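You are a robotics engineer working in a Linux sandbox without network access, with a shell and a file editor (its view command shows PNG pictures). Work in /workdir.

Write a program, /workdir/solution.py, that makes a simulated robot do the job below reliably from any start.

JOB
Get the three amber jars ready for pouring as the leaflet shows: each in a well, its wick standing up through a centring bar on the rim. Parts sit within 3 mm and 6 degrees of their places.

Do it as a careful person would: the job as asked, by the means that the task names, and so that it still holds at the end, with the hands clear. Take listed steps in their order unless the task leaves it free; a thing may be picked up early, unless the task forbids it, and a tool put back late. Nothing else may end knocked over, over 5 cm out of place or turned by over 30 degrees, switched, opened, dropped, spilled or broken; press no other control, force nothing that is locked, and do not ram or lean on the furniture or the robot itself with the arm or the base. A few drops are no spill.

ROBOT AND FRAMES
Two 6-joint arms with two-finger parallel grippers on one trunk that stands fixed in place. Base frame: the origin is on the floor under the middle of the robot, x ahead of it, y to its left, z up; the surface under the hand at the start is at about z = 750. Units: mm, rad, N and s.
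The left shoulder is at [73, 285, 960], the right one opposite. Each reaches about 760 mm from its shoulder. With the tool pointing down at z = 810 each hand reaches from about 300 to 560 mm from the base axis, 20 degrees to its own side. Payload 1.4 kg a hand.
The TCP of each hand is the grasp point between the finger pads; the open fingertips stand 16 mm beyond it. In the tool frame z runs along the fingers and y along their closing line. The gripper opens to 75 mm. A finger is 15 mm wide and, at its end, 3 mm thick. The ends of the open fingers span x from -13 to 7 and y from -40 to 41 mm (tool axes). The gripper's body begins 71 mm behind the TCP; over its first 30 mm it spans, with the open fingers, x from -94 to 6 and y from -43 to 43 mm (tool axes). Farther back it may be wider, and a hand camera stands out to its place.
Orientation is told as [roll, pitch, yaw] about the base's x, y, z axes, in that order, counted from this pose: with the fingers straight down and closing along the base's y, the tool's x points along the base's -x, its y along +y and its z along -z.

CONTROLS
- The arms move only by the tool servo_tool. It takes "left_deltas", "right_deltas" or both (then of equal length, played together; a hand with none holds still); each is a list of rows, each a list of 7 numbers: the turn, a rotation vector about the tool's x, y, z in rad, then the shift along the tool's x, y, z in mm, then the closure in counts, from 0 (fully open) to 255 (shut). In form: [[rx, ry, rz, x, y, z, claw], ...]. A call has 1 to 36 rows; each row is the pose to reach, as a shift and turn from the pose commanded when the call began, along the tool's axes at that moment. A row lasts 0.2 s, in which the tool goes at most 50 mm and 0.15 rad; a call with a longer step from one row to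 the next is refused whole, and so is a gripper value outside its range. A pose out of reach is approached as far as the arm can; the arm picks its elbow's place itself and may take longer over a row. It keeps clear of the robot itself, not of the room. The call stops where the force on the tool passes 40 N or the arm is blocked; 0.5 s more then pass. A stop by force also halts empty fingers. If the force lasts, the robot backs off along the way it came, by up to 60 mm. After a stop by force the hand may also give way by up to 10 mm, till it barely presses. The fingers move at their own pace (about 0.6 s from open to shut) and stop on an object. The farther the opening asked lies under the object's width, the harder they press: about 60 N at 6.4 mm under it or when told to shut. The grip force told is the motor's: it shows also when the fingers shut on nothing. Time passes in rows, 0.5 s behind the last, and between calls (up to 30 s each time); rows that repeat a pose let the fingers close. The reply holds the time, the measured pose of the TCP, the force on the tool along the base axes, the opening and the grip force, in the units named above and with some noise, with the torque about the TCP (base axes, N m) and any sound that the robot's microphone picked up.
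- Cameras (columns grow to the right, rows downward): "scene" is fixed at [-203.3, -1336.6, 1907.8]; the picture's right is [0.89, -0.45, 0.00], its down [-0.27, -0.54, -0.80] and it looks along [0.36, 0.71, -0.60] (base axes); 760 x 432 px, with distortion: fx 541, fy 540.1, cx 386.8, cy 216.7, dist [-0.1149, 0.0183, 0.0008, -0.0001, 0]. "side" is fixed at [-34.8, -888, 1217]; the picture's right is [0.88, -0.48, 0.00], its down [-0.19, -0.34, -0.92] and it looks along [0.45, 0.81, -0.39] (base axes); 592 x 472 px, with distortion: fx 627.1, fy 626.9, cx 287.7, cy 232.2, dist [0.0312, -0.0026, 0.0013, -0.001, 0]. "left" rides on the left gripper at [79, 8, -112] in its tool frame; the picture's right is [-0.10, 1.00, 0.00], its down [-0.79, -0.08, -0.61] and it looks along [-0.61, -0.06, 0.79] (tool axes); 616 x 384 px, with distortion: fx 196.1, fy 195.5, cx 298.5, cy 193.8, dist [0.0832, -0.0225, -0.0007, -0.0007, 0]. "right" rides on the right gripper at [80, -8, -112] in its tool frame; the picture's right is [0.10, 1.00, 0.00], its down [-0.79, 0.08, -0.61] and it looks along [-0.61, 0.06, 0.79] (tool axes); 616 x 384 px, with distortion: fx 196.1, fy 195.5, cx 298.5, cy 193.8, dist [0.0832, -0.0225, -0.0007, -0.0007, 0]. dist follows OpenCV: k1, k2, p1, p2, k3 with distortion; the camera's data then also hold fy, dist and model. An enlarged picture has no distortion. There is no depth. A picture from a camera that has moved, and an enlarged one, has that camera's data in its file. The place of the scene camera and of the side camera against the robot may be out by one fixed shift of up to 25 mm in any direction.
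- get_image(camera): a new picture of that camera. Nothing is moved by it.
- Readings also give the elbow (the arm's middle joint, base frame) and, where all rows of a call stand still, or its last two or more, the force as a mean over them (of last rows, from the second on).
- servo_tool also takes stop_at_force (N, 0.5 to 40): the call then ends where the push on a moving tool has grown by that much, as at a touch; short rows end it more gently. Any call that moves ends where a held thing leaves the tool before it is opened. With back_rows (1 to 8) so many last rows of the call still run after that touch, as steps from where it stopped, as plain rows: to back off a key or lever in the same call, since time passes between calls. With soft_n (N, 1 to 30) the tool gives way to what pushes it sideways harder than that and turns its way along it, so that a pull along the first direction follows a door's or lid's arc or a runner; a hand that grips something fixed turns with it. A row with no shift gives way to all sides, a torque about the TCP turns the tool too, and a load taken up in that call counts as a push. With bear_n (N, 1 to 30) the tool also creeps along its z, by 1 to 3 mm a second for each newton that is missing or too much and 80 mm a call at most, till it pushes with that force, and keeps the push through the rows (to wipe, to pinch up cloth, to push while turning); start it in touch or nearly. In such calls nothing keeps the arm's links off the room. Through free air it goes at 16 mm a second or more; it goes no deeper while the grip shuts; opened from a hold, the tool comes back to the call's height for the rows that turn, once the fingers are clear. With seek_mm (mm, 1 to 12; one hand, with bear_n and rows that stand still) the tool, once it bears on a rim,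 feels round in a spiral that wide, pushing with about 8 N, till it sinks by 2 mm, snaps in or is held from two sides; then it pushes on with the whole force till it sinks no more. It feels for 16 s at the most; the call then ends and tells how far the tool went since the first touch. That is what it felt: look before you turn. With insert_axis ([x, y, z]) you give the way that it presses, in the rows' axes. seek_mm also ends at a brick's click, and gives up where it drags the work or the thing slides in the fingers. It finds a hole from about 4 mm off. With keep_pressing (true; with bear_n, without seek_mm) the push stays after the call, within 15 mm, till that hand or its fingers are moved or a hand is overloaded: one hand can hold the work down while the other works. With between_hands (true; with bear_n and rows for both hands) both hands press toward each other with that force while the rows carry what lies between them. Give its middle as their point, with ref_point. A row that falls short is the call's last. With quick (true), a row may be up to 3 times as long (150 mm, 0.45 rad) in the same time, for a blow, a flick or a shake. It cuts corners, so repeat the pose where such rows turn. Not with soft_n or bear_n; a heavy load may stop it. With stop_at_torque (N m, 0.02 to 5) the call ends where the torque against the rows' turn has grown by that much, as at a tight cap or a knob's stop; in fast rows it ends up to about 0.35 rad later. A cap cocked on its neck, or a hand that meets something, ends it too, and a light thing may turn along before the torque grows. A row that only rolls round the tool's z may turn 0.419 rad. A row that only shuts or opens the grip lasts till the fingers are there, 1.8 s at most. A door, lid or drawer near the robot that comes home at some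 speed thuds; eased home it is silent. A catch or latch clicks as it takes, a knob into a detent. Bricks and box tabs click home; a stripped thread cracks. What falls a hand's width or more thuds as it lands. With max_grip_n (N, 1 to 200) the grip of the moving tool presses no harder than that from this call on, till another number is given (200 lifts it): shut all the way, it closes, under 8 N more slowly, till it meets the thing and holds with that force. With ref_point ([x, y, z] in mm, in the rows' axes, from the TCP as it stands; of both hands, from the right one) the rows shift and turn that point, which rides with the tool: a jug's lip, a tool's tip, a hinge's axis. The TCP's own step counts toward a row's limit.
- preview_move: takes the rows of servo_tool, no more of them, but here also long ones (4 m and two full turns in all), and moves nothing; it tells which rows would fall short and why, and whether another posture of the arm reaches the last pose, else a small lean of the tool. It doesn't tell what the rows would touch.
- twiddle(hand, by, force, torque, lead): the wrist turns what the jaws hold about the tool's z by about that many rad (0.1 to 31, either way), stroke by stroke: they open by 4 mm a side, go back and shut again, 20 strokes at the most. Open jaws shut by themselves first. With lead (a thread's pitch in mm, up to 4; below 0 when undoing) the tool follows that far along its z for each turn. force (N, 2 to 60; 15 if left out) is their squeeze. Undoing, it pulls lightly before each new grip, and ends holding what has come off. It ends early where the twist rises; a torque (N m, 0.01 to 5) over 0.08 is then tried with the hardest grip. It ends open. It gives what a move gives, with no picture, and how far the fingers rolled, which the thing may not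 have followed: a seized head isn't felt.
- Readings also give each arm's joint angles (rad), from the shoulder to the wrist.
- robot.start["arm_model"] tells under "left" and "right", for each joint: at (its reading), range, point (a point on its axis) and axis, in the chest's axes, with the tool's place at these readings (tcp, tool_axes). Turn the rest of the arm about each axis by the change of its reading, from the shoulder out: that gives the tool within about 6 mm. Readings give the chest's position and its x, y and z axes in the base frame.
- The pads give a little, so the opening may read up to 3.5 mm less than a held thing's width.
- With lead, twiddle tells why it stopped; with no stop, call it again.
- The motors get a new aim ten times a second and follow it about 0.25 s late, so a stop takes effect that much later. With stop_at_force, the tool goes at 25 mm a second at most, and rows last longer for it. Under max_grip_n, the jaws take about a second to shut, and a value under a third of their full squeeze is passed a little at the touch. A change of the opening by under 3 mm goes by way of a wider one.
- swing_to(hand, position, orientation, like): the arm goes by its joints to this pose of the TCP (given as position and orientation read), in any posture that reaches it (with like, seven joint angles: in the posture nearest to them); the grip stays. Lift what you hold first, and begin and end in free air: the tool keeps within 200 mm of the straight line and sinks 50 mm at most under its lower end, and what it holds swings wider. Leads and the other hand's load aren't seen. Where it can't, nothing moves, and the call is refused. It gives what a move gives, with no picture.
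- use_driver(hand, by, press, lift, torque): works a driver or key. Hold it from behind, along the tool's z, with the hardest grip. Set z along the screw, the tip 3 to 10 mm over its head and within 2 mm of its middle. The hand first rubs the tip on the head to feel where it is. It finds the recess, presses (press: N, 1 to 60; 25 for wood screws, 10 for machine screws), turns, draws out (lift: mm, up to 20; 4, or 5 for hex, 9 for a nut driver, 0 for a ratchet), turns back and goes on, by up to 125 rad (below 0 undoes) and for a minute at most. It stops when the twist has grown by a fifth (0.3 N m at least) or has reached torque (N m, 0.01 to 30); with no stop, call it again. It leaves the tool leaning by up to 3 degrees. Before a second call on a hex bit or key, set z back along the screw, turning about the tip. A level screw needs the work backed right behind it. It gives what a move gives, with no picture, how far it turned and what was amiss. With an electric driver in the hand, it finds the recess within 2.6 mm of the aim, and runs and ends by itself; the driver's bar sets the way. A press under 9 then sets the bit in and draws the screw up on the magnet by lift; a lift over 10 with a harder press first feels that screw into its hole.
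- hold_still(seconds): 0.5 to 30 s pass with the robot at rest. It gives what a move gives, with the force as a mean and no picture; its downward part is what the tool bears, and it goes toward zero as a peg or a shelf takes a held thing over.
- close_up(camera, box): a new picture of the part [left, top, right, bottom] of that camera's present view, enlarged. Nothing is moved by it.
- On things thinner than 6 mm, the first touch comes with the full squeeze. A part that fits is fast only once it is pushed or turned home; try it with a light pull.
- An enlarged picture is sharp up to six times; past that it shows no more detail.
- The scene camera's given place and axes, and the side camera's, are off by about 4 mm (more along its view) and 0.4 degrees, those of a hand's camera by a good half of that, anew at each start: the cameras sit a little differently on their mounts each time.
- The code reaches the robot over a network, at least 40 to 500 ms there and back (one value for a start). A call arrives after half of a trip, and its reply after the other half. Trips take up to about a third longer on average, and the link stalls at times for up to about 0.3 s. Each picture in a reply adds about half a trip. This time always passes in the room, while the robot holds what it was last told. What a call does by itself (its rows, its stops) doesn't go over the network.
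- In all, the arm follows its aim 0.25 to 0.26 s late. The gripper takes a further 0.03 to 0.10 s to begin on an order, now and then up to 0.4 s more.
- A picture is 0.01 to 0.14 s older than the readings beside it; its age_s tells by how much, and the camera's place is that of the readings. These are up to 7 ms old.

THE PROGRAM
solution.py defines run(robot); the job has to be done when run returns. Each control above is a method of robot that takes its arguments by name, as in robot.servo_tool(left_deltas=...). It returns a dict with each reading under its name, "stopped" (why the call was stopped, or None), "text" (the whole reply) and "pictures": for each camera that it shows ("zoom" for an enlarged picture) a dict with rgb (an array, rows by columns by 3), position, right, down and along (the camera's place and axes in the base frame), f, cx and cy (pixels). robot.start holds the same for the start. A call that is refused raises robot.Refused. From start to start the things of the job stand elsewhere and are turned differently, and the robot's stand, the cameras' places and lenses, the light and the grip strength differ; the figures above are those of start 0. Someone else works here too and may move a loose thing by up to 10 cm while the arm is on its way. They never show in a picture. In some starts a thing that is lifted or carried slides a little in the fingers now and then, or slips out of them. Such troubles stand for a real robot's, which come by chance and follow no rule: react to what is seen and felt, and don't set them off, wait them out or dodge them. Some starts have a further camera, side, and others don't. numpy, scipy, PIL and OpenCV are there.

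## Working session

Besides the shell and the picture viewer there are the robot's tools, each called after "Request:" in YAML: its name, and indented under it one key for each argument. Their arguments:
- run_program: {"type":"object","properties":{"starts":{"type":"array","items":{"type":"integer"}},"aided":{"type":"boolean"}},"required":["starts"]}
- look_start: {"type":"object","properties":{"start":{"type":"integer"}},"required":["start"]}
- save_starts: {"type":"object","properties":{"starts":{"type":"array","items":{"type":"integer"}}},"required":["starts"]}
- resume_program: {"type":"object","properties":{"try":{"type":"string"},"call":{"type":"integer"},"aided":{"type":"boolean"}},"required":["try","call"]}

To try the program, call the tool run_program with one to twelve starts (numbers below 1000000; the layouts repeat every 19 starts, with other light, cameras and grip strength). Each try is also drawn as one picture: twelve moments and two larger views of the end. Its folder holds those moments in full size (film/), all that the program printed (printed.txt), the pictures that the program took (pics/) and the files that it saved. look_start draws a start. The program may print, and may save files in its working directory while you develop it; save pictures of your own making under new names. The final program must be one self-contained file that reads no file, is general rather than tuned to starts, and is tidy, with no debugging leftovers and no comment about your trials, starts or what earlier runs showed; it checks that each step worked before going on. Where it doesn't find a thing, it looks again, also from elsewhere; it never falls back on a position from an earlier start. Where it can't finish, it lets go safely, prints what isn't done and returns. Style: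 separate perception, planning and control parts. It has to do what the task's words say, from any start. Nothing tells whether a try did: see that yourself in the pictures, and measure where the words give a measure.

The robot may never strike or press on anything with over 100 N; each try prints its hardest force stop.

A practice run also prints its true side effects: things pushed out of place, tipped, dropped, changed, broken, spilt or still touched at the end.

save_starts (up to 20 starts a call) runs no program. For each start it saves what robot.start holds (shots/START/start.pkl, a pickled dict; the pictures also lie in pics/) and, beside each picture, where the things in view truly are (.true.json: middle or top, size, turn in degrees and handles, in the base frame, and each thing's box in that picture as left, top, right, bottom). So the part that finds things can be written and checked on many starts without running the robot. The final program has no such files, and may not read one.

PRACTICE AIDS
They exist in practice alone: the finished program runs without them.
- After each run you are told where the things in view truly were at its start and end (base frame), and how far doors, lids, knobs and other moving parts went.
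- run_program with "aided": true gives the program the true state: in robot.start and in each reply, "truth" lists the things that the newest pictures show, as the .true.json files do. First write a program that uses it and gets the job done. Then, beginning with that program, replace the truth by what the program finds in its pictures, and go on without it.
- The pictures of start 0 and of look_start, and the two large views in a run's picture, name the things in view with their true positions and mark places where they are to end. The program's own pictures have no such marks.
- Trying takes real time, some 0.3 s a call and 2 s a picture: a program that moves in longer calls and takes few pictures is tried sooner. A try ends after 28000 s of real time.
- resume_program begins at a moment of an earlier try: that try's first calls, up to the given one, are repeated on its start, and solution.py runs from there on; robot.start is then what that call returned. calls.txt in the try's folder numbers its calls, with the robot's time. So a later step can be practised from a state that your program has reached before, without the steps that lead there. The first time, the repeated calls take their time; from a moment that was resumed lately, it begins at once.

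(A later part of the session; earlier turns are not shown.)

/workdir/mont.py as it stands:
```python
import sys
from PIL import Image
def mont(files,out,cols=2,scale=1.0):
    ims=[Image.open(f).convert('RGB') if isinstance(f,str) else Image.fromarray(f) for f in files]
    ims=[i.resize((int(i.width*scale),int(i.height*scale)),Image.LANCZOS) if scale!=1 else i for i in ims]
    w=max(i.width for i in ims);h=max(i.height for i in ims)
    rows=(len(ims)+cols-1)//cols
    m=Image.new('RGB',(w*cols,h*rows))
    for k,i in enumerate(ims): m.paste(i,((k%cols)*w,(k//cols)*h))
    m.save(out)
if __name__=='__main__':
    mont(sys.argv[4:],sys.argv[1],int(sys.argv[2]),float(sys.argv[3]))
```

Request:
run_program:
  starts: [0,1,2,3,4,5,6,7,8,9]
  aided: true

```text
start 0: the program ran to its end; ended at 20 s after 21 calls; force stops 0; side effects: none; picture: runs/008_start0/film.png
truly, at the start (base frame, mm): amber votive jar middle [487.0, 158.0, 779.0], turned 60.0 degrees; waxed votive wick middle [298.0, -349.0, 797.0], turned -70.0 degrees; teal centring bar middle [288.0, -217.0, 756.0], turned 103.0 degrees; amber votive jar middle [324.0, 129.0, 779.0], turned 97.0 degrees; waxed votive wick middle [355.0, -329.0, 797.0], turned -70.0 degrees; teal centring bar middle [561.0, -119.0, 756.0], turned 56.0 degrees; amber votive jar middle [576.0, 215.0, 779.0], turned -39.0 degrees; waxed votive wick middle [411.0, -308.0, 797.0], turned -70.0 degrees; teal centring bar middle [461.0, -478.0, 756.0], turned -15.0 degrees; wick stand middle [355.0, -329.0, 755.0], turned -70.0 degrees; cooling plate middle [415.0, -100.0, 762.0], turned -90.0 degrees
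truly, at the end (base frame, mm): amber votive jar middle [487.0, 158.0, 779.0], turned 60.0 degrees; waxed votive wick middle [298.0, -349.0, 797.0], turned -70.0 degrees; teal centring bar middle [288.0, -217.0, 756.0], turned 103.0 degrees; amber votive jar middle [324.0, 129.0, 779.0], turned 97.0 degrees; waxed votive wick middle [355.0, -329.0, 797.0], turned -70.0 degrees; teal centring bar middle [561.0, -119.0, 756.0], turned 56.0 degrees; amber votive jar middle [576.0, 215.0, 779.0], turned -39.0 degrees; waxed votive wick middle [411.0, -308.0, 797.0], turned -70.0 degrees; teal centring bar middle [461.0, -478.0, 756.0], turned -15.0 degrees; wick stand middle [355.0, -329.0, 755.0], turned -70.0 degrees; cooling plate middle [415.0, -100.0, 762.0], turned -90.0 degrees; blue dried flower middle [288.0, -754.0, 756.0], turned -161.0 degrees; green plastic wax scraper middle [150.0, -730.0, 753.0], turned -85.0 degrees; blue dried flower middle [260.0, -755.0, 756.0], turned -150.0 degrees; blue dried flower middle [232.0, -755.0, 756.0], turned -132.0 degrees; yellow dried flower middle [402.0, -744.0, 756.0], turned -103.0 degrees

start 1: the program ran to its end; ended at 27 s after 21 calls; force stops 0; side effects: none; picture: runs/008_start1/film.png
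truly, at the start (base frame, mm): amber votive jar middle [415.0, 240.0, 779.0], turned -153.0 degrees; waxed votive wick middle [456.0, -312.0, 797.0], turned -78.0 degrees; teal centring bar middle [643.0, -124.0, 756.0], turned -24.0 degrees; amber votive jar middle [564.0, 276.0, 779.0], turned 87.0 degrees; waxed votive wick middle [514.0, -300.0, 797.0], turned -78.0 degrees; teal centring bar middle [391.0, -95.0, 756.0], turned 139.0 degrees; amber votive jar middle [625.0, 158.0, 779.0], turned 141.0 degrees; waxed votive wick middle [573.0, -287.0, 797.0], turned -78.0 degrees; teal centring bar middle [475.0, -221.0, 756.0], turned 169.0 degrees; wick stand middle [514.0, -300.0, 755.0], turned -78.0 degrees; cooling plate middle [515.0, -50.0, 762.0], turned -90.0 degrees
truly, at the end (base frame, mm): amber votive jar middle [415.0, 240.0, 779.0], turned -153.0 degrees; waxed votive wick middle [456.0, -312.0, 797.0], turned -78.0 degrees; teal centring bar middle [643.0, -124.0, 756.0], turned -24.0 degrees; amber votive jar middle [564.0, 276.0, 779.0], turned 87.0 degrees; waxed votive wick middle [514.0, -300.0, 797.0], turned -78.0 degrees; teal centring bar middle [391.0, -95.0, 756.0], turned 139.0 degrees; amber votive jar middle [625.0, 158.0, 779.0], turned 141.0 degrees; waxed votive wick middle [573.0, -287.0, 797.0], turned -78.0 degrees; teal centring bar middle [475.0, -221.0, 756.0], turned 169.0 degrees; wick stand middle [514.0, -300.0, 755.0], turned -78.0 degrees; green plastic wax scraper middle [250.0, -680.0, 753.0], turned -85.0 degrees; yellow sponge middle [160.0, -680.0, 763.0]; blue dried flower middle [332.0, -705.0, 756.0], turned -132.0 degrees; blue dried flower middle [360.0, -705.0, 756.0], turned -150.0 degrees; blue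 dried flower middle [388.0, -704.0, 756.0], turned -161.0 degrees; blue dried flower middle [347.0, -720.0, 761.0], turned -172.0 degrees

start 2: the program ran to its end; ended at 20 s after 21 calls; force stops 0; side effects: none; picture: runs/008_start2/film.png
truly, at the start (base frame, mm): amber votive jar middle [504.0, 225.0, 779.0], turned -95.0 degrees; waxed votive wick middle [359.0, -318.0, 797.0], turned -78.0 degrees; teal centring bar middle [279.0, -31.0, 756.0], turned -5.0 degrees; amber votive jar middle [535.0, -20.0, 779.0], turned 52.0 degrees; waxed votive wick middle [417.0, -305.0, 797.0], turned -78.0 degrees; teal centring bar middle [431.0, -458.0, 756.0], turned -46.0 degrees; amber votive jar middle [350.0, 166.0, 779.0], turned -6.0 degrees; waxed votive wick middle [476.0, -293.0, 797.0], turned -78.0 degrees; teal centring bar middle [283.0, -345.0, 756.0], turned -96.0 degrees; cooling plate middle [415.0, -100.0, 762.0], turned -90.0 degrees; wick stand middle [417.0, -305.0, 755.0], turned -78.0 degrees; leaflet middle [711.0, -124.0, 883.0], turned -90.0 degrees
truly, at the end (base frame, mm): amber votive jar middle [504.0, 225.0, 779.0], turned -95.0 degrees; waxed votive wick middle [359.0, -318.0, 797.0], turned -78.0 degrees; teal centring bar middle [279.0, -31.0, 756.0], turned -5.0 degrees; amber votive jar middle [535.0, -20.0, 779.0], turned 52.0 degrees; waxed votive wick middle [417.0, -305.0, 797.0], turned -78.0 degrees; teal centring bar middle [431.0, -458.0, 756.0], turned -46.0 degrees; amber votive jar middle [350.0, 166.0, 779.0], turned -6.0 degrees; waxed votive wick middle [476.0, -293.0, 797.0], turned -78.0 degrees; teal centring bar middle [283.0, -345.0, 756.0], turned -96.0 degrees; wick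 stand middle [417.0, -305.0, 755.0], turned -78.0 degrees; cooling plate middle [415.0, -100.0, 762.0], turned -90.0 degrees; blue dried flower middle [288.0, -754.0, 756.0], turned -161.0 degrees; green plastic wax scraper middle [150.0, -730.0, 753.0], turned -85.0 degrees; blue dried flower middle [260.0, -755.0, 756.0], turned -150.0 degrees; blue dried flower middle [232.0, -755.0, 756.0], turned -132.0 degrees; yellow dried flower middle [402.0, -744.0, 756.0], turned -103.0 degrees

start 3: the program ran to its end; ended at 22 s after 21 calls; force stops 0; side effects: none; picture: runs/008_start3/film.png
truly, at the start (base frame, mm): amber votive jar middle [566.0, 238.0, 779.0], turned -130.0 degrees; waxed votive wick middle [408.0, -344.0, 797.0], turned -68.0 degrees; teal centring bar middle [600.0, -322.0, 756.0], turned -139.0 degrees; amber votive jar middle [627.0, -155.0, 779.0], turned -89.0 degrees; waxed votive wick middle [464.0, -322.0, 797.0], turned -68.0 degrees; teal centring bar middle [390.0, -108.0, 756.0], turned -111.0 degrees; amber votive jar middle [408.0, 117.0, 779.0], turned -161.0 degrees; waxed votive wick middle [520.0, -299.0, 797.0], turned -68.0 degrees; teal centring bar middle [674.0, -245.0, 756.0], turned 81.0 degrees; green plastic wax scraper middle [250.0, -730.0, 753.0], turned -85.0 degrees; yellow sponge middle [160.0, -730.0, 763.0]; cream jar candle middle [60.0, -715.0, 784.0], turned 180.0 degrees; cooling plate middle [515.0, -100.0, 762.0], turned -90.0 degrees; blue dried flower middle [332.0, -755.0, 756.0], turned -132.0 degrees; blue dried flower middle [360.0, -755.0, 756.0], turned -150.0 degrees; wick stand middle [464.0, -322.0, 755.0], turned -68.0 degrees
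truly, at the end (base frame, mm): amber votive jar middle [566.0, 238.0, 779.0], turned -130.0 degrees; waxed votive wick middle [408.0, -344.0, 797.0], turned -68.0 degrees; teal centring bar middle [600.0, -322.0, 756.0], turned -139.0 degrees; amber votive jar middle [627.0, -155.0, 779.0], turned -89.0 degrees; waxed votive wick middle [464.0, -322.0, 797.0], turned -68.0 degrees; teal centring bar middle [390.0, -108.0, 756.0], turned -111.0 degrees; amber votive jar middle [408.0, 117.0, 779.0], turned -161.0 degrees; waxed votive wick middle [520.0, -299.0, 797.0], turned -68.0 degrees; teal centring bar middle [674.0, -245.0, 756.0], turned 81.0 degrees; wick stand middle [464.0, -322.0, 755.0], turned -68.0 degrees; green plastic wax scraper middle [250.0, -730.0, 753.0], turned -85.0 degrees; yellow sponge middle [160.0, -730.0, 763.0]; cooling plate middle [515.0, -100.0, 762.0], turned -90.0 degrees; blue dried flower middle [332.0, -755.0, 756.0], turned -132.0 degrees; blue dried flower middle [360.0, -755.0, 756.0], turned -150.0 degrees; blue dried flower middle [388.0, -754.0, 756.0], turned -161.0 degrees

start 4: the program ran to its end; ended at 22 s after 21 calls; force stops 0; side effects: none; picture: runs/008_start4/film.png
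truly, at the start (base frame, mm): amber votive jar middle [321.0, 234.0, 779.0], turned 53.0 degrees; waxed votive wick middle [406.0, -225.0, 797.0], turned -93.0 degrees; teal centring bar middle [317.0, -68.0, 756.0], turned -122.0 degrees; amber votive jar middle [355.0, 142.0, 779.0], turned -88.0 degrees; waxed votive wick middle [466.0, -229.0, 797.0], turned -93.0 degrees; teal centring bar middle [387.0, -29.0, 756.0], turned -97.0 degrees; amber votive jar middle [468.0, 264.0, 779.0], turned 59.0 degrees; waxed votive wick middle [526.0, -232.0, 797.0], turned -93.0 degrees; teal centring bar middle [480.0, -401.0, 756.0], turned -38.0 degrees; cooling plate middle [465.0, -50.0, 762.0], turned -90.0 degrees; green plastic wax scraper middle [200.0, -680.0, 753.0], turned -85.0 degrees; blue dried flower middle [282.0, -705.0, 756.0], turned -132.0 degrees; yellow sponge middle [110.0, -680.0, 763.0]; blue dried flower middle [310.0, -705.0, 756.0], turned -150.0 degrees; blue dried flower middle [297.0, -720.0, 761.0], turned -172.0 degrees; blue flower box lid middle [308.0, -750.0, 792.0], turned to -0.0 degrees (shut 0.0, open 115.0)
truly, at the end (base frame, mm): amber votive jar middle [321.0, 234.0, 779.0], turned 53.0 degrees; waxed votive wick middle [406.0, -225.0, 797.0], turned -93.0 degrees; teal centring bar middle [317.0, -68.0, 756.0], turned -122.0 degrees; amber votive jar middle [355.0, 142.0, 779.0], turned -88.0 degrees; waxed votive wick middle [466.0, -229.0, 797.0], turned -93.0 degrees; teal centring bar middle [387.0, -29.0, 756.0], turned -97.0 degrees; amber votive jar middle [468.0, 264.0, 779.0], turned 59.0 degrees; waxed votive wick middle [526.0, -232.0, 797.0], turned -93.0 degrees; teal centring bar middle [480.0, -401.0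, 756.0], turned -38.0 degrees; wick stand middle [466.0, -229.0, 755.0], turned -93.0 degrees; green plastic wax scraper middle [200.0, -680.0, 753.0], turned -85.0 degrees; blue dried flower middle [282.0, -705.0, 756.0], turned -132.0 degrees; blue dried flower middle [310.0, -705.0, 756.0], turned -150.0 degrees; blue dried flower middle [338.0, -704.0, 756.0], turned -161.0 degrees; blue dried flower middle [297.0, -720.0, 761.0], turned -172.0 degrees; blue dried flower middle [326.0, -720.0, 761.0], turned -163.0 degrees
truly, parts that move: blue flower box lid turns from 0 (shut) to 115 (open) degrees: -0 at the start, -0 to -0 on the way, -0 at the end

start 5: the program ran to its end; ended at 23 s after 21 calls; force stops 0; side effects: none; picture: runs/008_start5/film.png
truly, at the start (base frame, mm): amber votive jar middle [595.0, 8.0, 779.0], turned -88.0 degrees; waxed votive wick middle [398.0, -243.0, 797.0], turned -90.0 degrees; teal centring bar middle [445.0, -428.0, 756.0], turned 39.0 degrees; amber votive jar middle [571.0, 203.0, 779.0], turned 14.0 degrees; waxed votive wick middle [458.0, -243.0, 797.0], turned -90.0 degrees; teal centring bar middle [525.0, -347.0, 756.0], turned 104.0 degrees; amber votive jar middle [371.0, 174.0, 779.0], turned -99.0 degrees; waxed votive wick middle [518.0, -244.0, 797.0], turned -90.0 degrees; teal centring bar middle [361.0, -126.0, 756.0], turned -66.0 degrees; cooling plate middle [465.0, -50.0, 762.0], turned -90.0 degrees; wick stand middle [458.0, -243.0, 755.0], turned -90.0 degrees
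truly, at the end (base frame, mm): amber votive jar middle [595.0, 8.0, 779.0], turned -88.0 degrees; waxed votive wick middle [398.0, -243.0, 797.0], turned -90.0 degrees; teal centring bar middle [445.0, -428.0, 756.0], turned 39.0 degrees; amber votive jar middle [571.0, 203.0, 779.0], turned 14.0 degrees; waxed votive wick middle [458.0, -243.0, 797.0], turned -90.0 degrees; teal centring bar middle [525.0, -347.0, 756.0], turned 104.0 degrees; amber votive jar middle [371.0, 174.0, 779.0], turned -99.0 degrees; waxed votive wick middle [518.0, -244.0, 797.0], turned -90.0 degrees; teal centring bar middle [361.0, -126.0, 756.0], turned -66.0 degrees; wick stand middle [458.0, -243.0, 755.0], turned -90.0 degrees; green plastic wax scraper middle [200.0, -680.0, 753.0], turned -85.0 degrees; blue dried flower middle [282.0, -705.0, 756.0], turned -132.0 degrees; blue dried flower middle [310.0, -705.0, 756.0], turned -150.0 degrees; blue dried flower middle [338.0, -704.0, 756.0], turned -161.0 degrees; blue dried flower middle [297.0, -720.0, 761.0], turned -172.0 degrees; blue dried flower middle [326.0, -720.0, 761.0], turned -163.0 degrees

start 6: the program ran to its end; ended at 21 s after 21 calls; force stops 0; side effects: none; picture: runs/008_start6/film.png
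truly, at the start (base frame, mm): amber votive jar middle [387.0, 205.0, 779.0], turned -46.0 degrees; waxed votive wick middle [483.0, -254.0, 797.0], turned -91.0 degrees; teal centring bar middle [616.0, -160.0, 756.0], turned 42.0 degrees; amber votive jar middle [541.0, 174.0, 779.0], turned 43.0 degrees; waxed votive wick middle [543.0, -255.0, 797.0], turned -91.0 degrees; teal centring bar middle [329.0, -322.0, 756.0], turned 91.0 degrees; amber votive jar middle [351.0, 314.0, 779.0], turned 47.0 degrees; waxed votive wick middle [603.0, -256.0, 797.0], turned -91.0 degrees; teal centring bar middle [436.0, -384.0, 756.0], turned -166.0 degrees; cooling plate middle [465.0, -50.0, 762.0], turned -90.0 degrees; wick stand middle [543.0, -255.0, 755.0], turned -91.0 degrees
truly, at the end (base frame, mm): amber votive jar middle [387.0, 205.0, 779.0], turned -46.0 degrees; waxed votive wick middle [483.0, -254.0, 797.0], turned -91.0 degrees; teal centring bar middle [616.0, -160.0, 756.0], turned 42.0 degrees; amber votive jar middle [541.0, 174.0, 779.0], turned 43.0 degrees; waxed votive wick middle [543.0, -255.0, 797.0], turned -91.0 degrees; teal centring bar middle [329.0, -322.0, 756.0], turned 91.0 degrees; amber votive jar middle [351.0, 314.0, 779.0], turned 47.0 degrees; waxed votive wick middle [603.0, -256.0, 797.0], turned -91.0 degrees; teal centring bar middle [436.0, -384.0, 756.0], turned -166.0 degrees; wick stand middle [543.0, -255.0, 755.0], turned -91.0 degrees; green plastic wax scraper middle [200.0, -680.0, 753.0], turned -85.0 degrees; blue dried flower middle [282.0, -705.0, 756.0], turned -132.0 degrees; blue dried flower middle [310.0, -705.0, 756.0], turned -150.0 degrees; blue dried flower middle [338.0, -704.0, 756.0], turned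 -161.0 degrees; blue dried flower middle [297.0, -720.0, 761.0], turned -172.0 degrees; blue dried flower middle [326.0, -720.0, 761.0], turned -163.0 degrees
truly, parts that move: blue flower box lid turns from 0 (shut) to 115 (open) degrees: -0 at the start, -0 to -0 on the way, -0 at the end

start 7: the program ran to its end; ended at 22 s after 21 calls; force stops 0; side effects: none; picture: runs/008_start7/film.png
truly, at the start (base frame, mm): amber votive jar middle [571.0, 191.0, 779.0], turned -146.0 degrees; waxed votive wick middle [344.0, -247.0, 797.0], turned -90.0 degrees; teal centring bar middle [235.0, -138.0, 756.0], turned 138.0 degrees; amber votive jar middle [413.0, 143.0, 779.0], turned -41.0 degrees; waxed votive wick middle [404.0, -247.0, 797.0], turned -90.0 degrees; teal centring bar middle [527.0, -144.0, 756.0], turned -105.0 degrees; amber votive jar middle [375.0, 271.0, 779.0], turned -47.0 degrees; waxed votive wick middle [464.0, -248.0, 797.0], turned -90.0 degrees; teal centring bar middle [260.0, -273.0, 756.0], turned 54.0 degrees; wick stand middle [404.0, -247.0, 755.0], turned -90.0 degrees; cooling plate middle [365.0, -50.0, 762.0], turned -90.0 degrees; leaflet middle [688.0, -97.0, 883.0], turned -95.0 degrees
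truly, at the end (base frame, mm): amber votive jar middle [571.0, 191.0, 779.0], turned -146.0 degrees; waxed votive wick middle [344.0, -247.0, 797.0], turned -90.0 degrees; teal centring bar middle [235.0, -138.0, 756.0], turned 138.0 degrees; amber votive jar middle [413.0, 143.0, 779.0], turned -41.0 degrees; waxed votive wick middle [404.0, -247.0, 797.0], turned -90.0 degrees; teal centring bar middle [527.0, -144.0, 756.0], turned -105.0 degrees; amber votive jar middle [375.0, 271.0, 779.0], turned -47.0 degrees; waxed votive wick middle [464.0, -248.0, 797.0], turned -90.0 degrees; teal centring bar middle [260.0, -273.0, 756.0], turned 54.0 degrees; wick stand middle [404.0, -247.0, 755.0], turned -90.0 degrees; yellow dried flower middle [352.0, -694.0, 756.0], turned -103.0 degrees; blue dried flower middle [238.0, -704.0, 756.0], turned -161.0 degrees; yellow dried flower middle [380.0, -695.0, 756.0], turned -138.0 degrees; blue dried flower middle [210.0, -705.0, 756.0], turned -150.0 degrees; yellow dried flower middle [367.0, -709.0, 761.0], turned -170.0 degrees; yellow dried flower middle [408.0, -695.0, 756.0], turned -136.0 degrees
truly, parts that move: yellow flower box lid turns from 0 (shut) to 115 (open) degrees: -0 at the start, -0 to -0 on the way, -0 at the end

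start 8: the program ran to its end; ended at 20 s after 21 calls; force stops 0; side effects: none; picture: runs/008_start8/film.png
truly, at the start (base frame, mm): amber votive jar middle [294.0, 407.0, 779.0], turned 103.0 degrees; waxed votive wick middle [578.0, 58.0, 797.0], turned -33.0 degrees; teal centring bar middle [677.0, -54.0, 756.0], turned -12.0 degrees; amber votive jar middle [359.0, 502.0, 779.0], turned 172.0 degrees; waxed votive wick middle [610.0, 109.0, 797.0], turned -33.0 degrees; teal centring bar middle [546.0, 322.0, 756.0], turned 36.0 degrees; amber votive jar middle [537.0, 413.0, 779.0], turned -127.0 degrees; waxed votive wick middle [642.0, 160.0, 797.0], turned -33.0 degrees; teal centring bar middle [371.0, 127.0, 756.0], turned -8.0 degrees; cooling plate middle [470.0, 258.0, 762.0], turned -45.0 degrees; pink jar candle middle [527.0, -576.0, 784.0], turned -135.0 degrees; cream jar candle middle [583.0, -498.0, 784.0], turned -135.0 degrees; yellow sponge middle [665.0, -438.0, 763.0]; empty candle jar middle [647.0, -576.0, 784.0], turned -135.0 degrees
truly, at the end (base frame, mm): amber votive jar middle [294.0, 407.0, 779.0], turned 103.0 degrees; waxed votive wick middle [578.0, 58.0, 797.0], turned -33.0 degrees; teal centring bar middle [677.0, -54.0, 756.0], turned -12.0 degrees; amber votive jar middle [359.0, 502.0, 779.0], turned 172.0 degrees; waxed votive wick middle [610.0, 109.0, 797.0], turned -33.0 degrees; teal centring bar middle [546.0, 322.0, 756.0], turned 36.0 degrees; amber votive jar middle [537.0, 413.0, 779.0], turned -127.0 degrees; waxed votive wick middle [642.0, 160.0, 797.0], turned -33.0 degrees; teal centring bar middle [371.0, 127.0, 756.0], turned -8.0 degrees; cooling plate middle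 [470.0, 258.0, 762.0], turned -45.0 degrees; pink jar candle middle [527.0, -576.0, 784.0], turned -135.0 degrees; cream jar candle middle [583.0, -498.0, 784.0], turned -135.0 degrees; wick stand middle [610.0, 109.0, 755.0], turned -33.0 degrees; yellow sponge middle [665.0, -438.0, 763.0]

start 9: the program ran to its end; ended at 25 s after 21 calls; force stops 0; side effects: none; picture: runs/008_start9/film.png
truly, at the start (base frame, mm): amber votive jar middle [611.0, 48.0, 779.0], turned 128.0 degrees; waxed votive wick middle [432.0, -324.0, 797.0], turned -64.0 degrees; teal centring bar middle [335.0, -333.0, 756.0], turned -4.0 degrees; amber votive jar middle [636.0, -66.0, 779.0], turned 172.0 degrees; waxed votive wick middle [485.0, -297.0, 797.0], turned -64.0 degrees; teal centring bar middle [348.0, -101.0, 756.0], turned -177.0 degrees; amber votive jar middle [447.0, 209.0, 779.0], turned -59.0 degrees; waxed votive wick middle [539.0, -271.0, 797.0], turned -64.0 degrees; teal centring bar middle [338.0, -250.0, 756.0], turned 130.0 degrees; wick stand middle [485.0, -297.0, 755.0], turned -64.0 degrees; cooling plate middle [465.0, -50.0, 762.0], turned -90.0 degrees
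truly, at the end (base frame, mm): amber votive jar middle [611.0, 48.0, 779.0], turned 128.0 degrees; waxed votive wick middle [432.0, -324.0, 797.0], turned -64.0 degrees; teal centring bar middle [335.0, -333.0, 756.0], turned -4.0 degrees; amber votive jar middle [636.0, -66.0, 779.0], turned 172.0 degrees; waxed votive wick middle [485.0, -297.0, 797.0], turned -64.0 degrees; teal centring bar middle [348.0, -101.0, 756.0], turned -177.0 degrees; amber votive jar middle [447.0, 209.0, 779.0], turned -59.0 degrees; waxed votive wick middle [539.0, -271.0, 797.0], turned -64.0 degrees; teal centring bar middle [338.0, -250.0, 756.0], turned 130.0 degrees; wick stand middle [485.0, -297.0, 755.0], turned -64.0 degrees; green plastic wax scraper middle [200.0, -680.0, 753.0], turned -85.0 degrees; blue dried flower middle [282.0, -705.0, 756.0], turned -132.0 degrees; blue dried flower middle [310.0, -705.0, 756.0], turned -150.0 degrees; blue dried flower middle [338.0, -704.0, 756.0], turned -161.0 degrees; blue dried flower middle [297.0, -720.0, 761.0], turned -172.0 degrees; blue dried flower middle [326.0, -720.0, 761.0], turned -163.0 degrees
```

Request:
run_program:
  starts: [10,11,12,13,14,15,16,17,18]
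  aided: true

```text
start 10: the program ran to its end; ended at 24 s after 21 calls; force stops 0; side effects: none; picture: runs/009_start10/film.png
truly, at the start (base frame, mm): amber votive jar middle [394.0, 129.0, 779.0], turned 35.0 degrees; waxed votive wick middle [396.0, -351.0, 797.0], turned -60.0 degrees; teal centring bar middle [306.0, -54.0, 756.0], turned -121.0 degrees; amber votive jar middle [556.0, 197.0, 779.0], turned -10.0 degrees; waxed votive wick middle [448.0, -321.0, 797.0], turned -60.0 degrees; teal centring bar middle [287.0, -448.0, 756.0], turned -33.0 degrees; amber votive jar middle [458.0, 280.0, 779.0], turned -103.0 degrees; waxed votive wick middle [500.0, -291.0, 797.0], turned -60.0 degrees; teal centring bar middle [323.0, -185.0, 756.0], turned -135.0 degrees; cooling plate middle [415.0, -100.0, 762.0], turned -90.0 degrees; wick stand middle [448.0, -321.0, 755.0], turned -60.0 degrees; leaflet middle [650.0, -117.0, 883.0], turned -90.0 degrees
truly, at the end (base frame, mm): amber votive jar middle [394.0, 129.0, 779.0], turned 35.0 degrees; waxed votive wick middle [396.0, -351.0, 797.0], turned -60.0 degrees; teal centring bar middle [306.0, -54.0, 756.0], turned -121.0 degrees; amber votive jar middle [556.0, 197.0, 779.0], turned -10.0 degrees; waxed votive wick middle [448.0, -321.0, 797.0], turned -60.0 degrees; teal centring bar middle [287.0, -448.0, 756.0], turned -33.0 degrees; amber votive jar middle [458.0, 280.0, 779.0], turned -103.0 degrees; waxed votive wick middle [500.0, -291.0, 797.0], turned -60.0 degrees; teal centring bar middle [323.0, -185.0, 756.0], turned -135.0 degrees; wick stand middle [448.0, -321.0, 755.0], turned -60.0 degrees; cooling plate middle [415.0, -100.0, 762.0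], turned -90.0 degrees; blue dried flower middle [288.0, -754.0, 756.0], turned -161.0 degrees; green plastic wax scraper middle [150.0, -730.0, 753.0], turned -85.0 degrees; blue dried flower middle [260.0, -755.0, 756.0], turned -150.0 degrees; blue dried flower middle [232.0, -755.0, 756.0], turned -132.0 degrees; yellow dried flower middle [402.0, -744.0, 756.0], turned -103.0 degrees

start 11: the program ran to its end; ended at 25 s after 21 calls; force stops 0; side effects: none; picture: runs/009_start11/film.png
truly, at the start (base frame, mm): amber votive jar middle [563.0, 28.0, 779.0], turned 87.0 degrees; waxed votive wick middle [510.0, -274.0, 797.0], turned -92.0 degrees; teal centring bar middle [348.0, 0.0, 756.0], turned 0.0 degrees; amber votive jar middle [543.0, 135.0, 779.0], turned -164.0 degrees; waxed votive wick middle [570.0, -277.0, 797.0], turned -92.0 degrees; teal centring bar middle [383.0, -276.0, 756.0], turned -137.0 degrees; amber votive jar middle [397.0, 237.0, 779.0], turned -92.0 degrees; waxed votive wick middle [630.0, -279.0, 797.0], turned -92.0 degrees; teal centring bar middle [354.0, -190.0, 756.0], turned 1.0 degrees; cooling plate middle [465.0, -50.0, 762.0], turned -90.0 degrees; green plastic wax scraper middle [200.0, -680.0, 753.0], turned -85.0 degrees; blue dried flower middle [282.0, -705.0, 756.0], turned -132.0 degrees; yellow sponge middle [110.0, -680.0, 763.0]; blue dried flower middle [310.0, -705.0, 756.0], turned -150.0 degrees; blue dried flower middle [297.0, -720.0, 761.0], turned -172.0 degrees; blue flower box lid middle [308.0, -750.0, 792.0], turned to -0.0 degrees (shut 0.0, open 115.0)
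truly, at the end (base frame, mm): amber votive jar middle [563.0, 28.0, 779.0], turned 87.0 degrees; waxed votive wick middle [510.0, -274.0, 797.0], turned -92.0 degrees; teal centring bar middle [348.0, 0.0, 756.0], turned 0.0 degrees; amber votive jar middle [543.0, 135.0, 779.0], turned -164.0 degrees; waxed votive wick middle [570.0, -277.0, 797.0], turned -92.0 degrees; teal centring bar middle [383.0, -276.0, 756.0], turned -137.0 degrees; amber votive jar middle [397.0, 237.0, 779.0], turned -92.0 degrees; waxed votive wick middle [630.0, -279.0, 797.0], turned -92.0 degrees; teal centring bar middle [354.0, -190.0, 756.0], turned 1.0 degrees; green plastic wax scraper middle [200.0, -680.0, 753.0], turned -85.0 degrees; blue dried flower middle [282.0, -705.0, 756.0], turned -132.0 degrees; blue dried flower middle [310.0, -705.0, 756.0], turned -150.0 degrees; blue dried flower middle [338.0, -704.0, 756.0], turned -161.0 degrees; wick stand middle [570.0, -277.0, 755.0], turned -92.0 degrees; blue dried flower middle [297.0, -720.0, 761.0], turned -172.0 degrees; blue dried flower middle [326.0, -720.0, 761.0], turned -163.0 degrees
truly, parts that move: blue flower box lid turns from 0 (shut) to 115 (open) degrees: -0 at the start, -0 to -0 on the way, -0 at the end

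start 12: the program ran to its end; ended at 25 s after 21 calls; force stops 0; side effects: none; picture: runs/009_start12/film.png
truly, at the start (base frame, mm): amber votive jar middle [453.0, 120.0, 779.0], turned 122.0 degrees; waxed votive wick middle [429.0, -208.0, 797.0], turned -110.0 degrees; teal centring bar middle [515.0, -439.0, 756.0], turned 39.0 degrees; amber votive jar middle [675.0, 117.0, 779.0], turned -135.0 degrees; waxed votive wick middle [485.0, -228.0, 797.0], turned -110.0 degrees; teal centring bar middle [665.0, -266.0, 756.0], turned 120.0 degrees; amber votive jar middle [433.0, 217.0, 779.0], turned -168.0 degrees; waxed votive wick middle [542.0, -248.0, 797.0], turned -110.0 degrees; teal centring bar middle [561.0, -324.0, 756.0], turned 138.0 degrees; wick stand middle [485.0, -228.0, 755.0], turned -110.0 degrees; cooling plate middle [565.0, 0.0, 762.0], turned -90.0 degrees; green plastic wax scraper middle [300.0, -630.0, 753.0], turned -85.0 degrees; yellow sponge middle [210.0, -630.0, 763.0]; blue dried flower middle [382.0, -655.0, 756.0], turned -132.0 degrees
truly, at the end (base frame, mm): amber votive jar middle [453.0, 120.0, 779.0], turned 122.0 degrees; waxed votive wick middle [429.0, -208.0, 797.0], turned -110.0 degrees; teal centring bar middle [515.0, -439.0, 756.0], turned 39.0 degrees; amber votive jar middle [675.0, 117.0, 779.0], turned -135.0 degrees; waxed votive wick middle [485.0, -228.0, 797.0], turned -110.0 degrees; teal centring bar middle [665.0, -266.0, 756.0], turned 120.0 degrees; amber votive jar middle [433.0, 217.0, 779.0], turned -168.0 degrees; waxed votive wick middle [542.0, -248.0, 797.0], turned -110.0 degrees; teal centring bar middle [561.0, -324.0, 756.0], turned 138.0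 degrees; green plastic wax scraper middle [300.0, -630.0, 753.0], turned -85.0 degrees; yellow sponge middle [210.0, -630.0, 763.0]; wick stand middle [485.0, -228.0, 755.0], turned -110.0 degrees; cream jar candle middle [110.0, -615.0, 784.0], turned 180.0 degrees; blue dried flower middle [382.0, -655.0, 756.0], turned -132.0 degrees; blue dried flower middle [410.0, -655.0, 756.0], turned -150.0 degrees; blue dried flower middle [397.0, -670.0, 761.0], turned -172.0 degrees

start 13: the program ran to its end; ended at 23 s after 21 calls; force stops 0; side effects: none; picture: runs/009_start13/film.png
truly, at the start (base frame, mm): amber votive jar middle [451.0, 194.0, 779.0], turned -46.0 degrees; waxed votive wick middle [470.0, -296.0, 797.0], turned -84.0 degrees; teal centring bar middle [332.0, -422.0, 756.0], turned -21.0 degrees; amber votive jar middle [594.0, -58.0, 779.0], turned -101.0 degrees; waxed votive wick middle [530.0, -290.0, 797.0], turned -84.0 degrees; teal centring bar middle [298.0, -343.0, 756.0], turned 124.0 degrees; amber votive jar middle [538.0, 144.0, 779.0], turned -177.0 degrees; waxed votive wick middle [589.0, -284.0, 797.0], turned -84.0 degrees; teal centring bar middle [693.0, -411.0, 756.0], turned -117.0 degrees; green plastic wax scraper middle [200.0, -680.0, 753.0], turned -85.0 degrees; yellow sponge middle [110.0, -680.0, 763.0]; blue dried flower middle [282.0, -705.0, 756.0], turned -132.0 degrees; blue dried flower middle [310.0, -705.0, 756.0], turned -150.0 degrees; blue dried flower middle [297.0, -720.0, 761.0], turned -172.0 degrees; blue flower box lid middle [308.0, -750.0, 792.0], turned to -0.0 degrees (shut 0.0, open 115.0); blue dried flower middle [338.0, -704.0, 756.0], turned -161.0 degrees
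truly, at the end (base frame, mm): amber votive jar middle [451.0, 194.0, 779.0], turned -46.0 degrees; waxed votive wick middle [470.0, -296.0, 797.0], turned -84.0 degrees; teal centring bar middle [332.0, -422.0, 756.0], turned -21.0 degrees; amber votive jar middle [594.0, -58.0, 779.0], turned -101.0 degrees; waxed votive wick middle [530.0, -290.0, 797.0], turned -84.0 degrees; teal centring bar middle [298.0, -343.0, 756.0], turned 124.0 degrees; amber votive jar middle [538.0, 144.0, 779.0], turned -177.0 degrees; waxed votive wick middle [589.0, -284.0, 797.0], turned -84.0 degrees; teal centring bar middle [693.0, -411.0, 756.0], turned -117.0 degrees; wick stand middle [530.0, -290.0, 755.0], turned -84.0 degrees; green plastic wax scraper middle [200.0, -680.0, 753.0], turned -85.0 degrees; blue dried flower middle [282.0, -705.0, 756.0], turned -132.0 degrees; blue dried flower middle [310.0, -705.0, 756.0], turned -150.0 degrees; blue dried flower middle [338.0, -704.0, 756.0], turned -161.0 degrees; blue dried flower middle [297.0, -720.0, 761.0], turned -172.0 degrees; blue dried flower middle [326.0, -720.0, 761.0], turned -163.0 degrees
truly, parts that move: blue flower box lid turns from 0 (shut) to 115 (open) degrees: -0 at the start, -0 to -0 on the way, -0 at the end

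start 14: the program ran to its end; ended at 22 s after 21 calls; force stops 0; side effects: none; picture: runs/009_start14/film.png
truly, at the start (base frame, mm): amber votive jar middle [324.0, 145.0, 779.0], turned -129.0 degrees; waxed votive wick middle [430.0, -250.0, 797.0], turned -86.0 degrees; teal centring bar middle [429.0, -382.0, 756.0], turned -95.0 degrees; amber votive jar middle [567.0, 48.0, 779.0], turned -111.0 degrees; waxed votive wick middle [490.0, -246.0, 797.0], turned -86.0 degrees; teal centring bar middle [586.0, -472.0, 756.0], turned 42.0 degrees; amber votive jar middle [576.0, -165.0, 779.0], turned -142.0 degrees; waxed votive wick middle [550.0, -242.0, 797.0], turned -86.0 degrees; teal centring bar middle [505.0, -332.0, 756.0], turned 175.0 degrees; cooling plate middle [465.0, -50.0, 762.0], turned -90.0 degrees; wick stand middle [490.0, -246.0, 755.0], turned -86.0 degrees
truly, at the end (base frame, mm): amber votive jar middle [324.0, 145.0, 779.0], turned -129.0 degrees; waxed votive wick middle [430.0, -250.0, 797.0], turned -86.0 degrees; teal centring bar middle [429.0, -382.0, 756.0], turned -95.0 degrees; amber votive jar middle [567.0, 48.0, 779.0], turned -111.0 degrees; waxed votive wick middle [490.0, -246.0, 797.0], turned -86.0 degrees; teal centring bar middle [586.0, -472.0, 756.0], turned 42.0 degrees; amber votive jar middle [576.0, -165.0, 779.0], turned -142.0 degrees; waxed votive wick middle [550.0, -242.0, 797.0], turned -86.0 degrees; teal centring bar middle [505.0, -332.0, 756.0], turned 175.0 degrees; wick stand middle [490.0, -246.0, 755.0], turned -86.0 degrees; green plastic wax scraper middle [200.0, -680.0, 753.0], turned -85.0 degrees; blue dried flower middle [282.0, -705.0, 756.0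], turned -132.0 degrees; blue dried flower middle [310.0, -705.0, 756.0], turned -150.0 degrees; blue dried flower middle [338.0, -704.0, 756.0], turned -161.0 degrees; blue dried flower middle [297.0, -720.0, 761.0], turned -172.0 degrees; blue dried flower middle [326.0, -720.0, 761.0], turned -163.0 degrees
truly, parts that move: blue flower box lid turns from 0 (shut) to 115 (open) degrees: -0 at the start, -0 to -0 on the way, -0 at the end

start 15: the program ran to its end; ended at 22 s after 21 calls; force stops 0; side effects: none; picture: runs/009_start15/film.png
truly, at the start (base frame, mm): amber votive jar middle [603.0, -40.0, 779.0], turned -118.0 degrees; waxed votive wick middle [527.0, -241.0, 797.0], turned -87.0 degrees; teal centring bar middle [529.0, -411.0, 756.0], turned 69.0 degrees; amber votive jar middle [325.0, 192.0, 779.0], turned -109.0 degrees; waxed votive wick middle [587.0, -238.0, 797.0], turned -87.0 degrees; teal centring bar middle [315.0, -414.0, 756.0], turned -86.0 degrees; amber votive jar middle [438.0, 263.0, 779.0], turned 99.0 degrees; waxed votive wick middle [647.0, -235.0, 797.0], turned -87.0 degrees; teal centring bar middle [377.0, -453.0, 756.0], turned 93.0 degrees; green plastic wax scraper middle [200.0, -680.0, 753.0], turned -85.0 degrees; yellow sponge middle [110.0, -680.0, 763.0]; blue dried flower middle [282.0, -705.0, 756.0], turned -132.0 degrees; cooling plate middle [465.0, -50.0, 762.0], turned -90.0 degrees; blue dried flower middle [310.0, -705.0, 756.0], turned -150.0 degrees; blue dried flower middle [297.0, -720.0, 761.0], turned -172.0 degrees; blue flower box lid middle [308.0, -750.0, 792.0], turned to -0.0 degrees (shut 0.0, open 115.0)
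truly, at the end (base frame, mm): amber votive jar middle [603.0, -40.0, 779.0], turned -118.0 degrees; waxed votive wick middle [527.0, -241.0, 797.0], turned -87.0 degrees; teal centring bar middle [529.0, -411.0, 756.0], turned 69.0 degrees; amber votive jar middle [325.0, 192.0, 779.0], turned -109.0 degrees; waxed votive wick middle [587.0, -238.0, 797.0], turned -87.0 degrees; teal centring bar middle [315.0, -414.0, 756.0], turned -86.0 degrees; amber votive jar middle [438.0, 263.0, 779.0], turned 99.0 degrees; waxed votive wick middle [647.0, -235.0, 797.0], turned -87.0 degrees; teal centring bar middle [377.0, -453.0, 756.0], turned 93.0 degrees; green plastic wax scraper middle [200.0, -680.0, 753.0], turned -85.0 degrees; blue dried flower middle [282.0, -705.0, 756.0], turned -132.0 degrees; blue dried flower middle [310.0, -705.0, 756.0], turned -150.0 degrees; blue dried flower middle [338.0, -704.0, 756.0], turned -161.0 degrees; blue dried flower middle [297.0, -720.0, 761.0], turned -172.0 degrees; blue dried flower middle [326.0, -720.0, 761.0], turned -163.0 degrees; yellow sponge middle [110.0, -680.0, 763.0]
truly, parts that move: blue flower box lid turns from 0 (shut) to 115 (open) degrees: -0 at the start, -0 to -0 on the way, -0 at the end

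start 16: the program ran to its end; ended at 29 s after 21 calls; force stops 0; side effects: none; picture: runs/009_start16/film.png
truly, at the start (base frame, mm): amber votive jar middle [484.0, 408.0, 779.0], turned 135.0 degrees; waxed votive wick middle [436.0, -248.0, 797.0], turned -59.0 degrees; teal centring bar middle [439.0, -412.0, 756.0], turned 178.0 degrees; amber votive jar middle [432.0, 133.0, 779.0], turned -114.0 degrees; waxed votive wick middle [487.0, -217.0, 797.0], turned -59.0 degrees; teal centring bar middle [606.0, -371.0, 756.0], turned -114.0 degrees; amber votive jar middle [549.0, 257.0, 779.0], turned 170.0 degrees; waxed votive wick middle [539.0, -186.0, 797.0], turned -59.0 degrees; teal centring bar middle [704.0, -383.0, 756.0], turned 25.0 degrees; yellow sponge middle [210.0, -630.0, 763.0]; green plastic wax scraper middle [300.0, -630.0, 753.0], turned -85.0 degrees; cream jar candle middle [110.0, -615.0, 784.0], turned 180.0 degrees; blue dried flower middle [382.0, -655.0, 756.0], turned -132.0 degrees; fragrance bottle cap middle [210.0, -770.0, 838.0], turned -100.0 degrees; blue dried flower middle [397.0, -670.0, 761.0], turned -172.0 degrees; blue dried flower middle [410.0, -655.0, 756.0], turned -150.0 degrees
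truly, at the end (base frame, mm): amber votive jar middle [484.0, 408.0, 779.0], turned 135.0 degrees; waxed votive wick middle [436.0, -248.0, 797.0], turned -59.0 degrees; teal centring bar middle [439.0, -412.0, 756.0], turned 178.0 degrees; amber votive jar middle [432.0, 133.0, 779.0], turned -114.0 degrees; waxed votive wick middle [487.0, -217.0, 797.0], turned -59.0 degrees; teal centring bar middle [606.0, -371.0, 756.0], turned -114.0 degrees; amber votive jar middle [549.0, 257.0, 779.0], turned 170.0 degrees; waxed votive wick middle [539.0, -186.0, 797.0], turned -59.0 degrees; teal centring bar middle [704.0, -383.0, 756.0], turned 25.0 degrees; green plastic wax scraper middle [300.0, -630.0, 753.0], turned -85.0 degrees; yellow sponge middle [210.0, -630.0, 763.0]; cream jar candle middle [110.0, -615.0, 784.0], turned 180.0 degrees; wick stand middle [487.0, -217.0, 755.0], turned -59.0 degrees; blue dried flower middle [382.0, -655.0, 756.0], turned -132.0 degrees; blue dried flower middle [410.0, -655.0, 756.0], turned -150.0 degrees; blue dried flower middle [397.0, -670.0, 761.0], turned -172.0 degrees

start 17: the program ran to its end; ended at 26 s after 21 calls; force stops 0; side effects: none; picture: runs/009_start17/film.png
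truly, at the start (base frame, mm): amber votive jar middle [539.0, 135.0, 779.0], turned 79.0 degrees; waxed votive wick middle [480.0, -226.0, 797.0], turned -97.0 degrees; teal centring bar middle [593.0, -369.0, 756.0], turned -62.0 degrees; amber votive jar middle [580.0, -103.0, 779.0], turned -135.0 degrees; waxed votive wick middle [539.0, -234.0, 797.0], turned -97.0 degrees; teal centring bar middle [355.0, -297.0, 756.0], turned -96.0 degrees; amber votive jar middle [591.0, 244.0, 779.0], turned -86.0 degrees; waxed votive wick middle [599.0, -241.0, 797.0], turned -97.0 degrees; teal centring bar middle [505.0, -442.0, 756.0], turned 41.0 degrees; green plastic wax scraper middle [200.0, -680.0, 753.0], turned -85.0 degrees; yellow sponge middle [110.0, -680.0, 763.0]; cooling plate middle [465.0, -50.0, 762.0], turned -90.0 degrees; blue dried flower middle [282.0, -705.0, 756.0], turned -132.0 degrees; blue dried flower middle [310.0, -705.0, 756.0], turned -150.0 degrees; blue dried flower middle [297.0, -720.0, 761.0], turned -172.0 degrees; blue dried flower middle [338.0, -704.0, 756.0], turned -161.0 degrees
truly, at the end (base frame, mm): amber votive jar middle [539.0, 135.0, 779.0], turned 79.0 degrees; waxed votive wick middle [480.0, -226.0, 797.0], turned -97.0 degrees; teal centring bar middle [593.0, -369.0, 756.0], turned -62.0 degrees; amber votive jar middle [580.0, -103.0, 779.0], turned -135.0 degrees; waxed votive wick middle [539.0, -234.0, 797.0], turned -97.0 degrees; teal centring bar middle [355.0, -297.0, 756.0], turned -96.0 degrees; amber votive jar middle [591.0, 244.0, 779.0], turned -86.0 degrees; waxed votive wick middle [599.0, -241.0, 797.0], turned -97.0 degrees; teal centring bar middle [505.0, -442.0, 756.0], turned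 41.0 degrees; wick stand middle [539.0, -234.0, 755.0], turned -97.0 degrees; green plastic wax scraper middle [200.0, -680.0, 753.0], turned -85.0 degrees; blue dried flower middle [282.0, -705.0, 756.0], turned -132.0 degrees; blue dried flower middle [310.0, -705.0, 756.0], turned -150.0 degrees; blue dried flower middle [338.0, -704.0, 756.0], turned -161.0 degrees; blue dried flower middle [297.0, -720.0, 761.0], turned -172.0 degrees; blue dried flower middle [326.0, -720.0, 761.0], turned -163.0 degrees
truly, parts that move: blue flower box lid turns from 0 (shut) to 115 (open) degrees: -0 at the start, -0 to -0 on the way, -0 at the end

start 18: the program ran to its end; ended at 27 s after 21 calls; force stops 0; side effects: none; picture: runs/009_start18/film.png
truly, at the start (base frame, mm): amber votive jar middle [547.0, 197.0, 779.0], turned 17.0 degrees; waxed votive wick middle [458.0, -232.0, 797.0], turned -89.0 degrees; teal centring bar middle [335.0, -282.0, 756.0], turned -144.0 degrees; amber votive jar middle [331.0, 163.0, 779.0], turned -161.0 degrees; waxed votive wick middle [518.0, -231.0, 797.0], turned -89.0 degrees; teal centring bar middle [328.0, -365.0, 756.0], turned -127.0 degrees; amber votive jar middle [579.0, 9.0, 779.0], turned 7.0 degrees; waxed votive wick middle [578.0, -231.0, 797.0], turned -89.0 degrees; teal centring bar middle [470.0, -312.0, 756.0], turned -143.0 degrees; cooling plate middle [465.0, -50.0, 762.0], turned -90.0 degrees; wick stand middle [518.0, -231.0, 755.0], turned -89.0 degrees
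truly, at the end (base frame, mm): amber votive jar middle [547.0, 197.0, 779.0], turned 17.0 degrees; waxed votive wick middle [458.0, -232.0, 797.0], turned -89.0 degrees; teal centring bar middle [335.0, -282.0, 756.0], turned -144.0 degrees; amber votive jar middle [331.0, 163.0, 779.0], turned -161.0 degrees; waxed votive wick middle [518.0, -231.0, 797.0], turned -89.0 degrees; teal centring bar middle [328.0, -365.0, 756.0], turned -127.0 degrees; amber votive jar middle [579.0, 9.0, 779.0], turned 7.0 degrees; waxed votive wick middle [578.0, -231.0, 797.0], turned -89.0 degrees; teal centring bar middle [470.0, -312.0, 756.0], turned -143.0 degrees; wick stand middle [518.0, -231.0, 755.0], turned -89.0 degrees; green plastic wax scraper middle [200.0, -680.0, 753.0], turned -85.0 degrees; blue dried flower middle [282.0, -705.0, 756.0], turned -132.0 degrees; blue dried flower middle [310.0, -705.0, 756.0], turned -150.0 degrees; blue dried flower middle [338.0, -704.0, 756.0], turned -161.0 degrees; blue dried flower middle [297.0, -720.0, 761.0], turned -172.0 degrees; blue dried flower middle [326.0, -720.0, 761.0], turned -163.0 degrees
truly, parts that move: blue flower box lid turns from 0 (shut) to 115 (open) degrees: -0 at the start, -0 to -0 on the way, -0 at the end
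```

```bash
cd /workdir
python - <<'E'
import pickle
from mont import mont
ims=[]
for s in (8,16):
  L=pickle.load(open(f'runs/008_start{s}/log.pkl','rb'))
  ims+=[list(l['r']['pictures'].values())[0]['rgb'] for l in L if l.get('tag')=='survey']
mont(ims,'pics/a.png',4,0.7)
E
```

```text
Traceback (most recent call last):
  File "<stdin>", line 5, in <module>
FileNotFoundError: [Errno 2] No such file or directory: 'runs/008_start16/log.pkl'
```

View /workdir/pics/a.png

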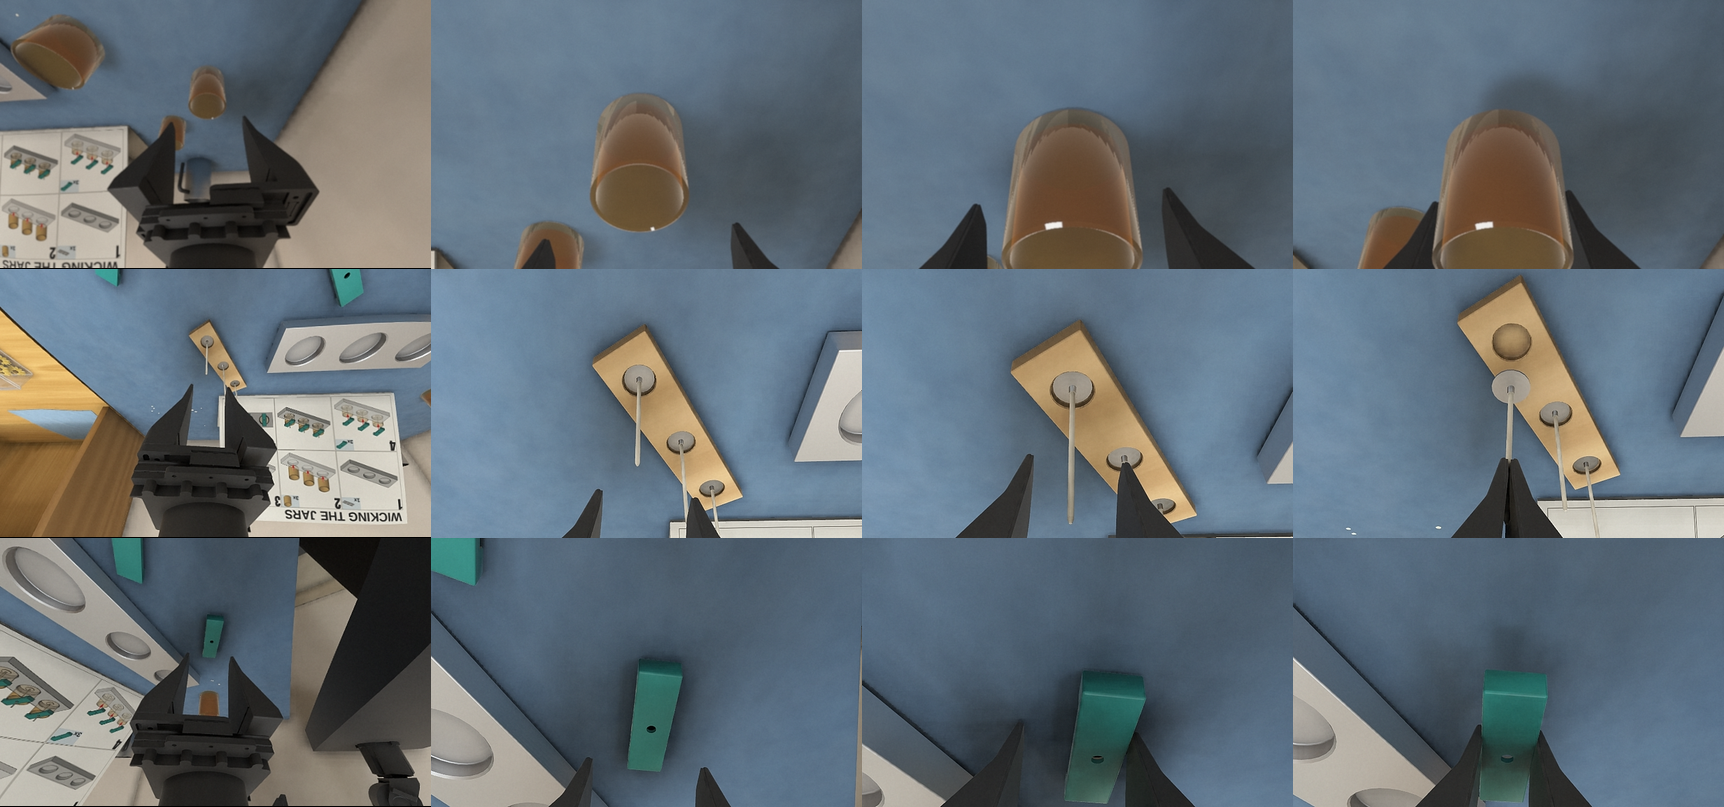

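```bash
cd /workdir && python - <<'E'
import pickle,glob
from mont import mont
ims=[]
for s in (8,16):
  L=pickle.load(open(glob.glob(f'runs/00[89]_start{s}/log.pkl')[0],'rb'))
  ims+=[list(l['r']['pictures'].values())[0]['rgb'] for l in L if l.get('tag')=='survey']
mont(ims,'pics/a.png',4,0.7)
E
```

```text
(no output)
```

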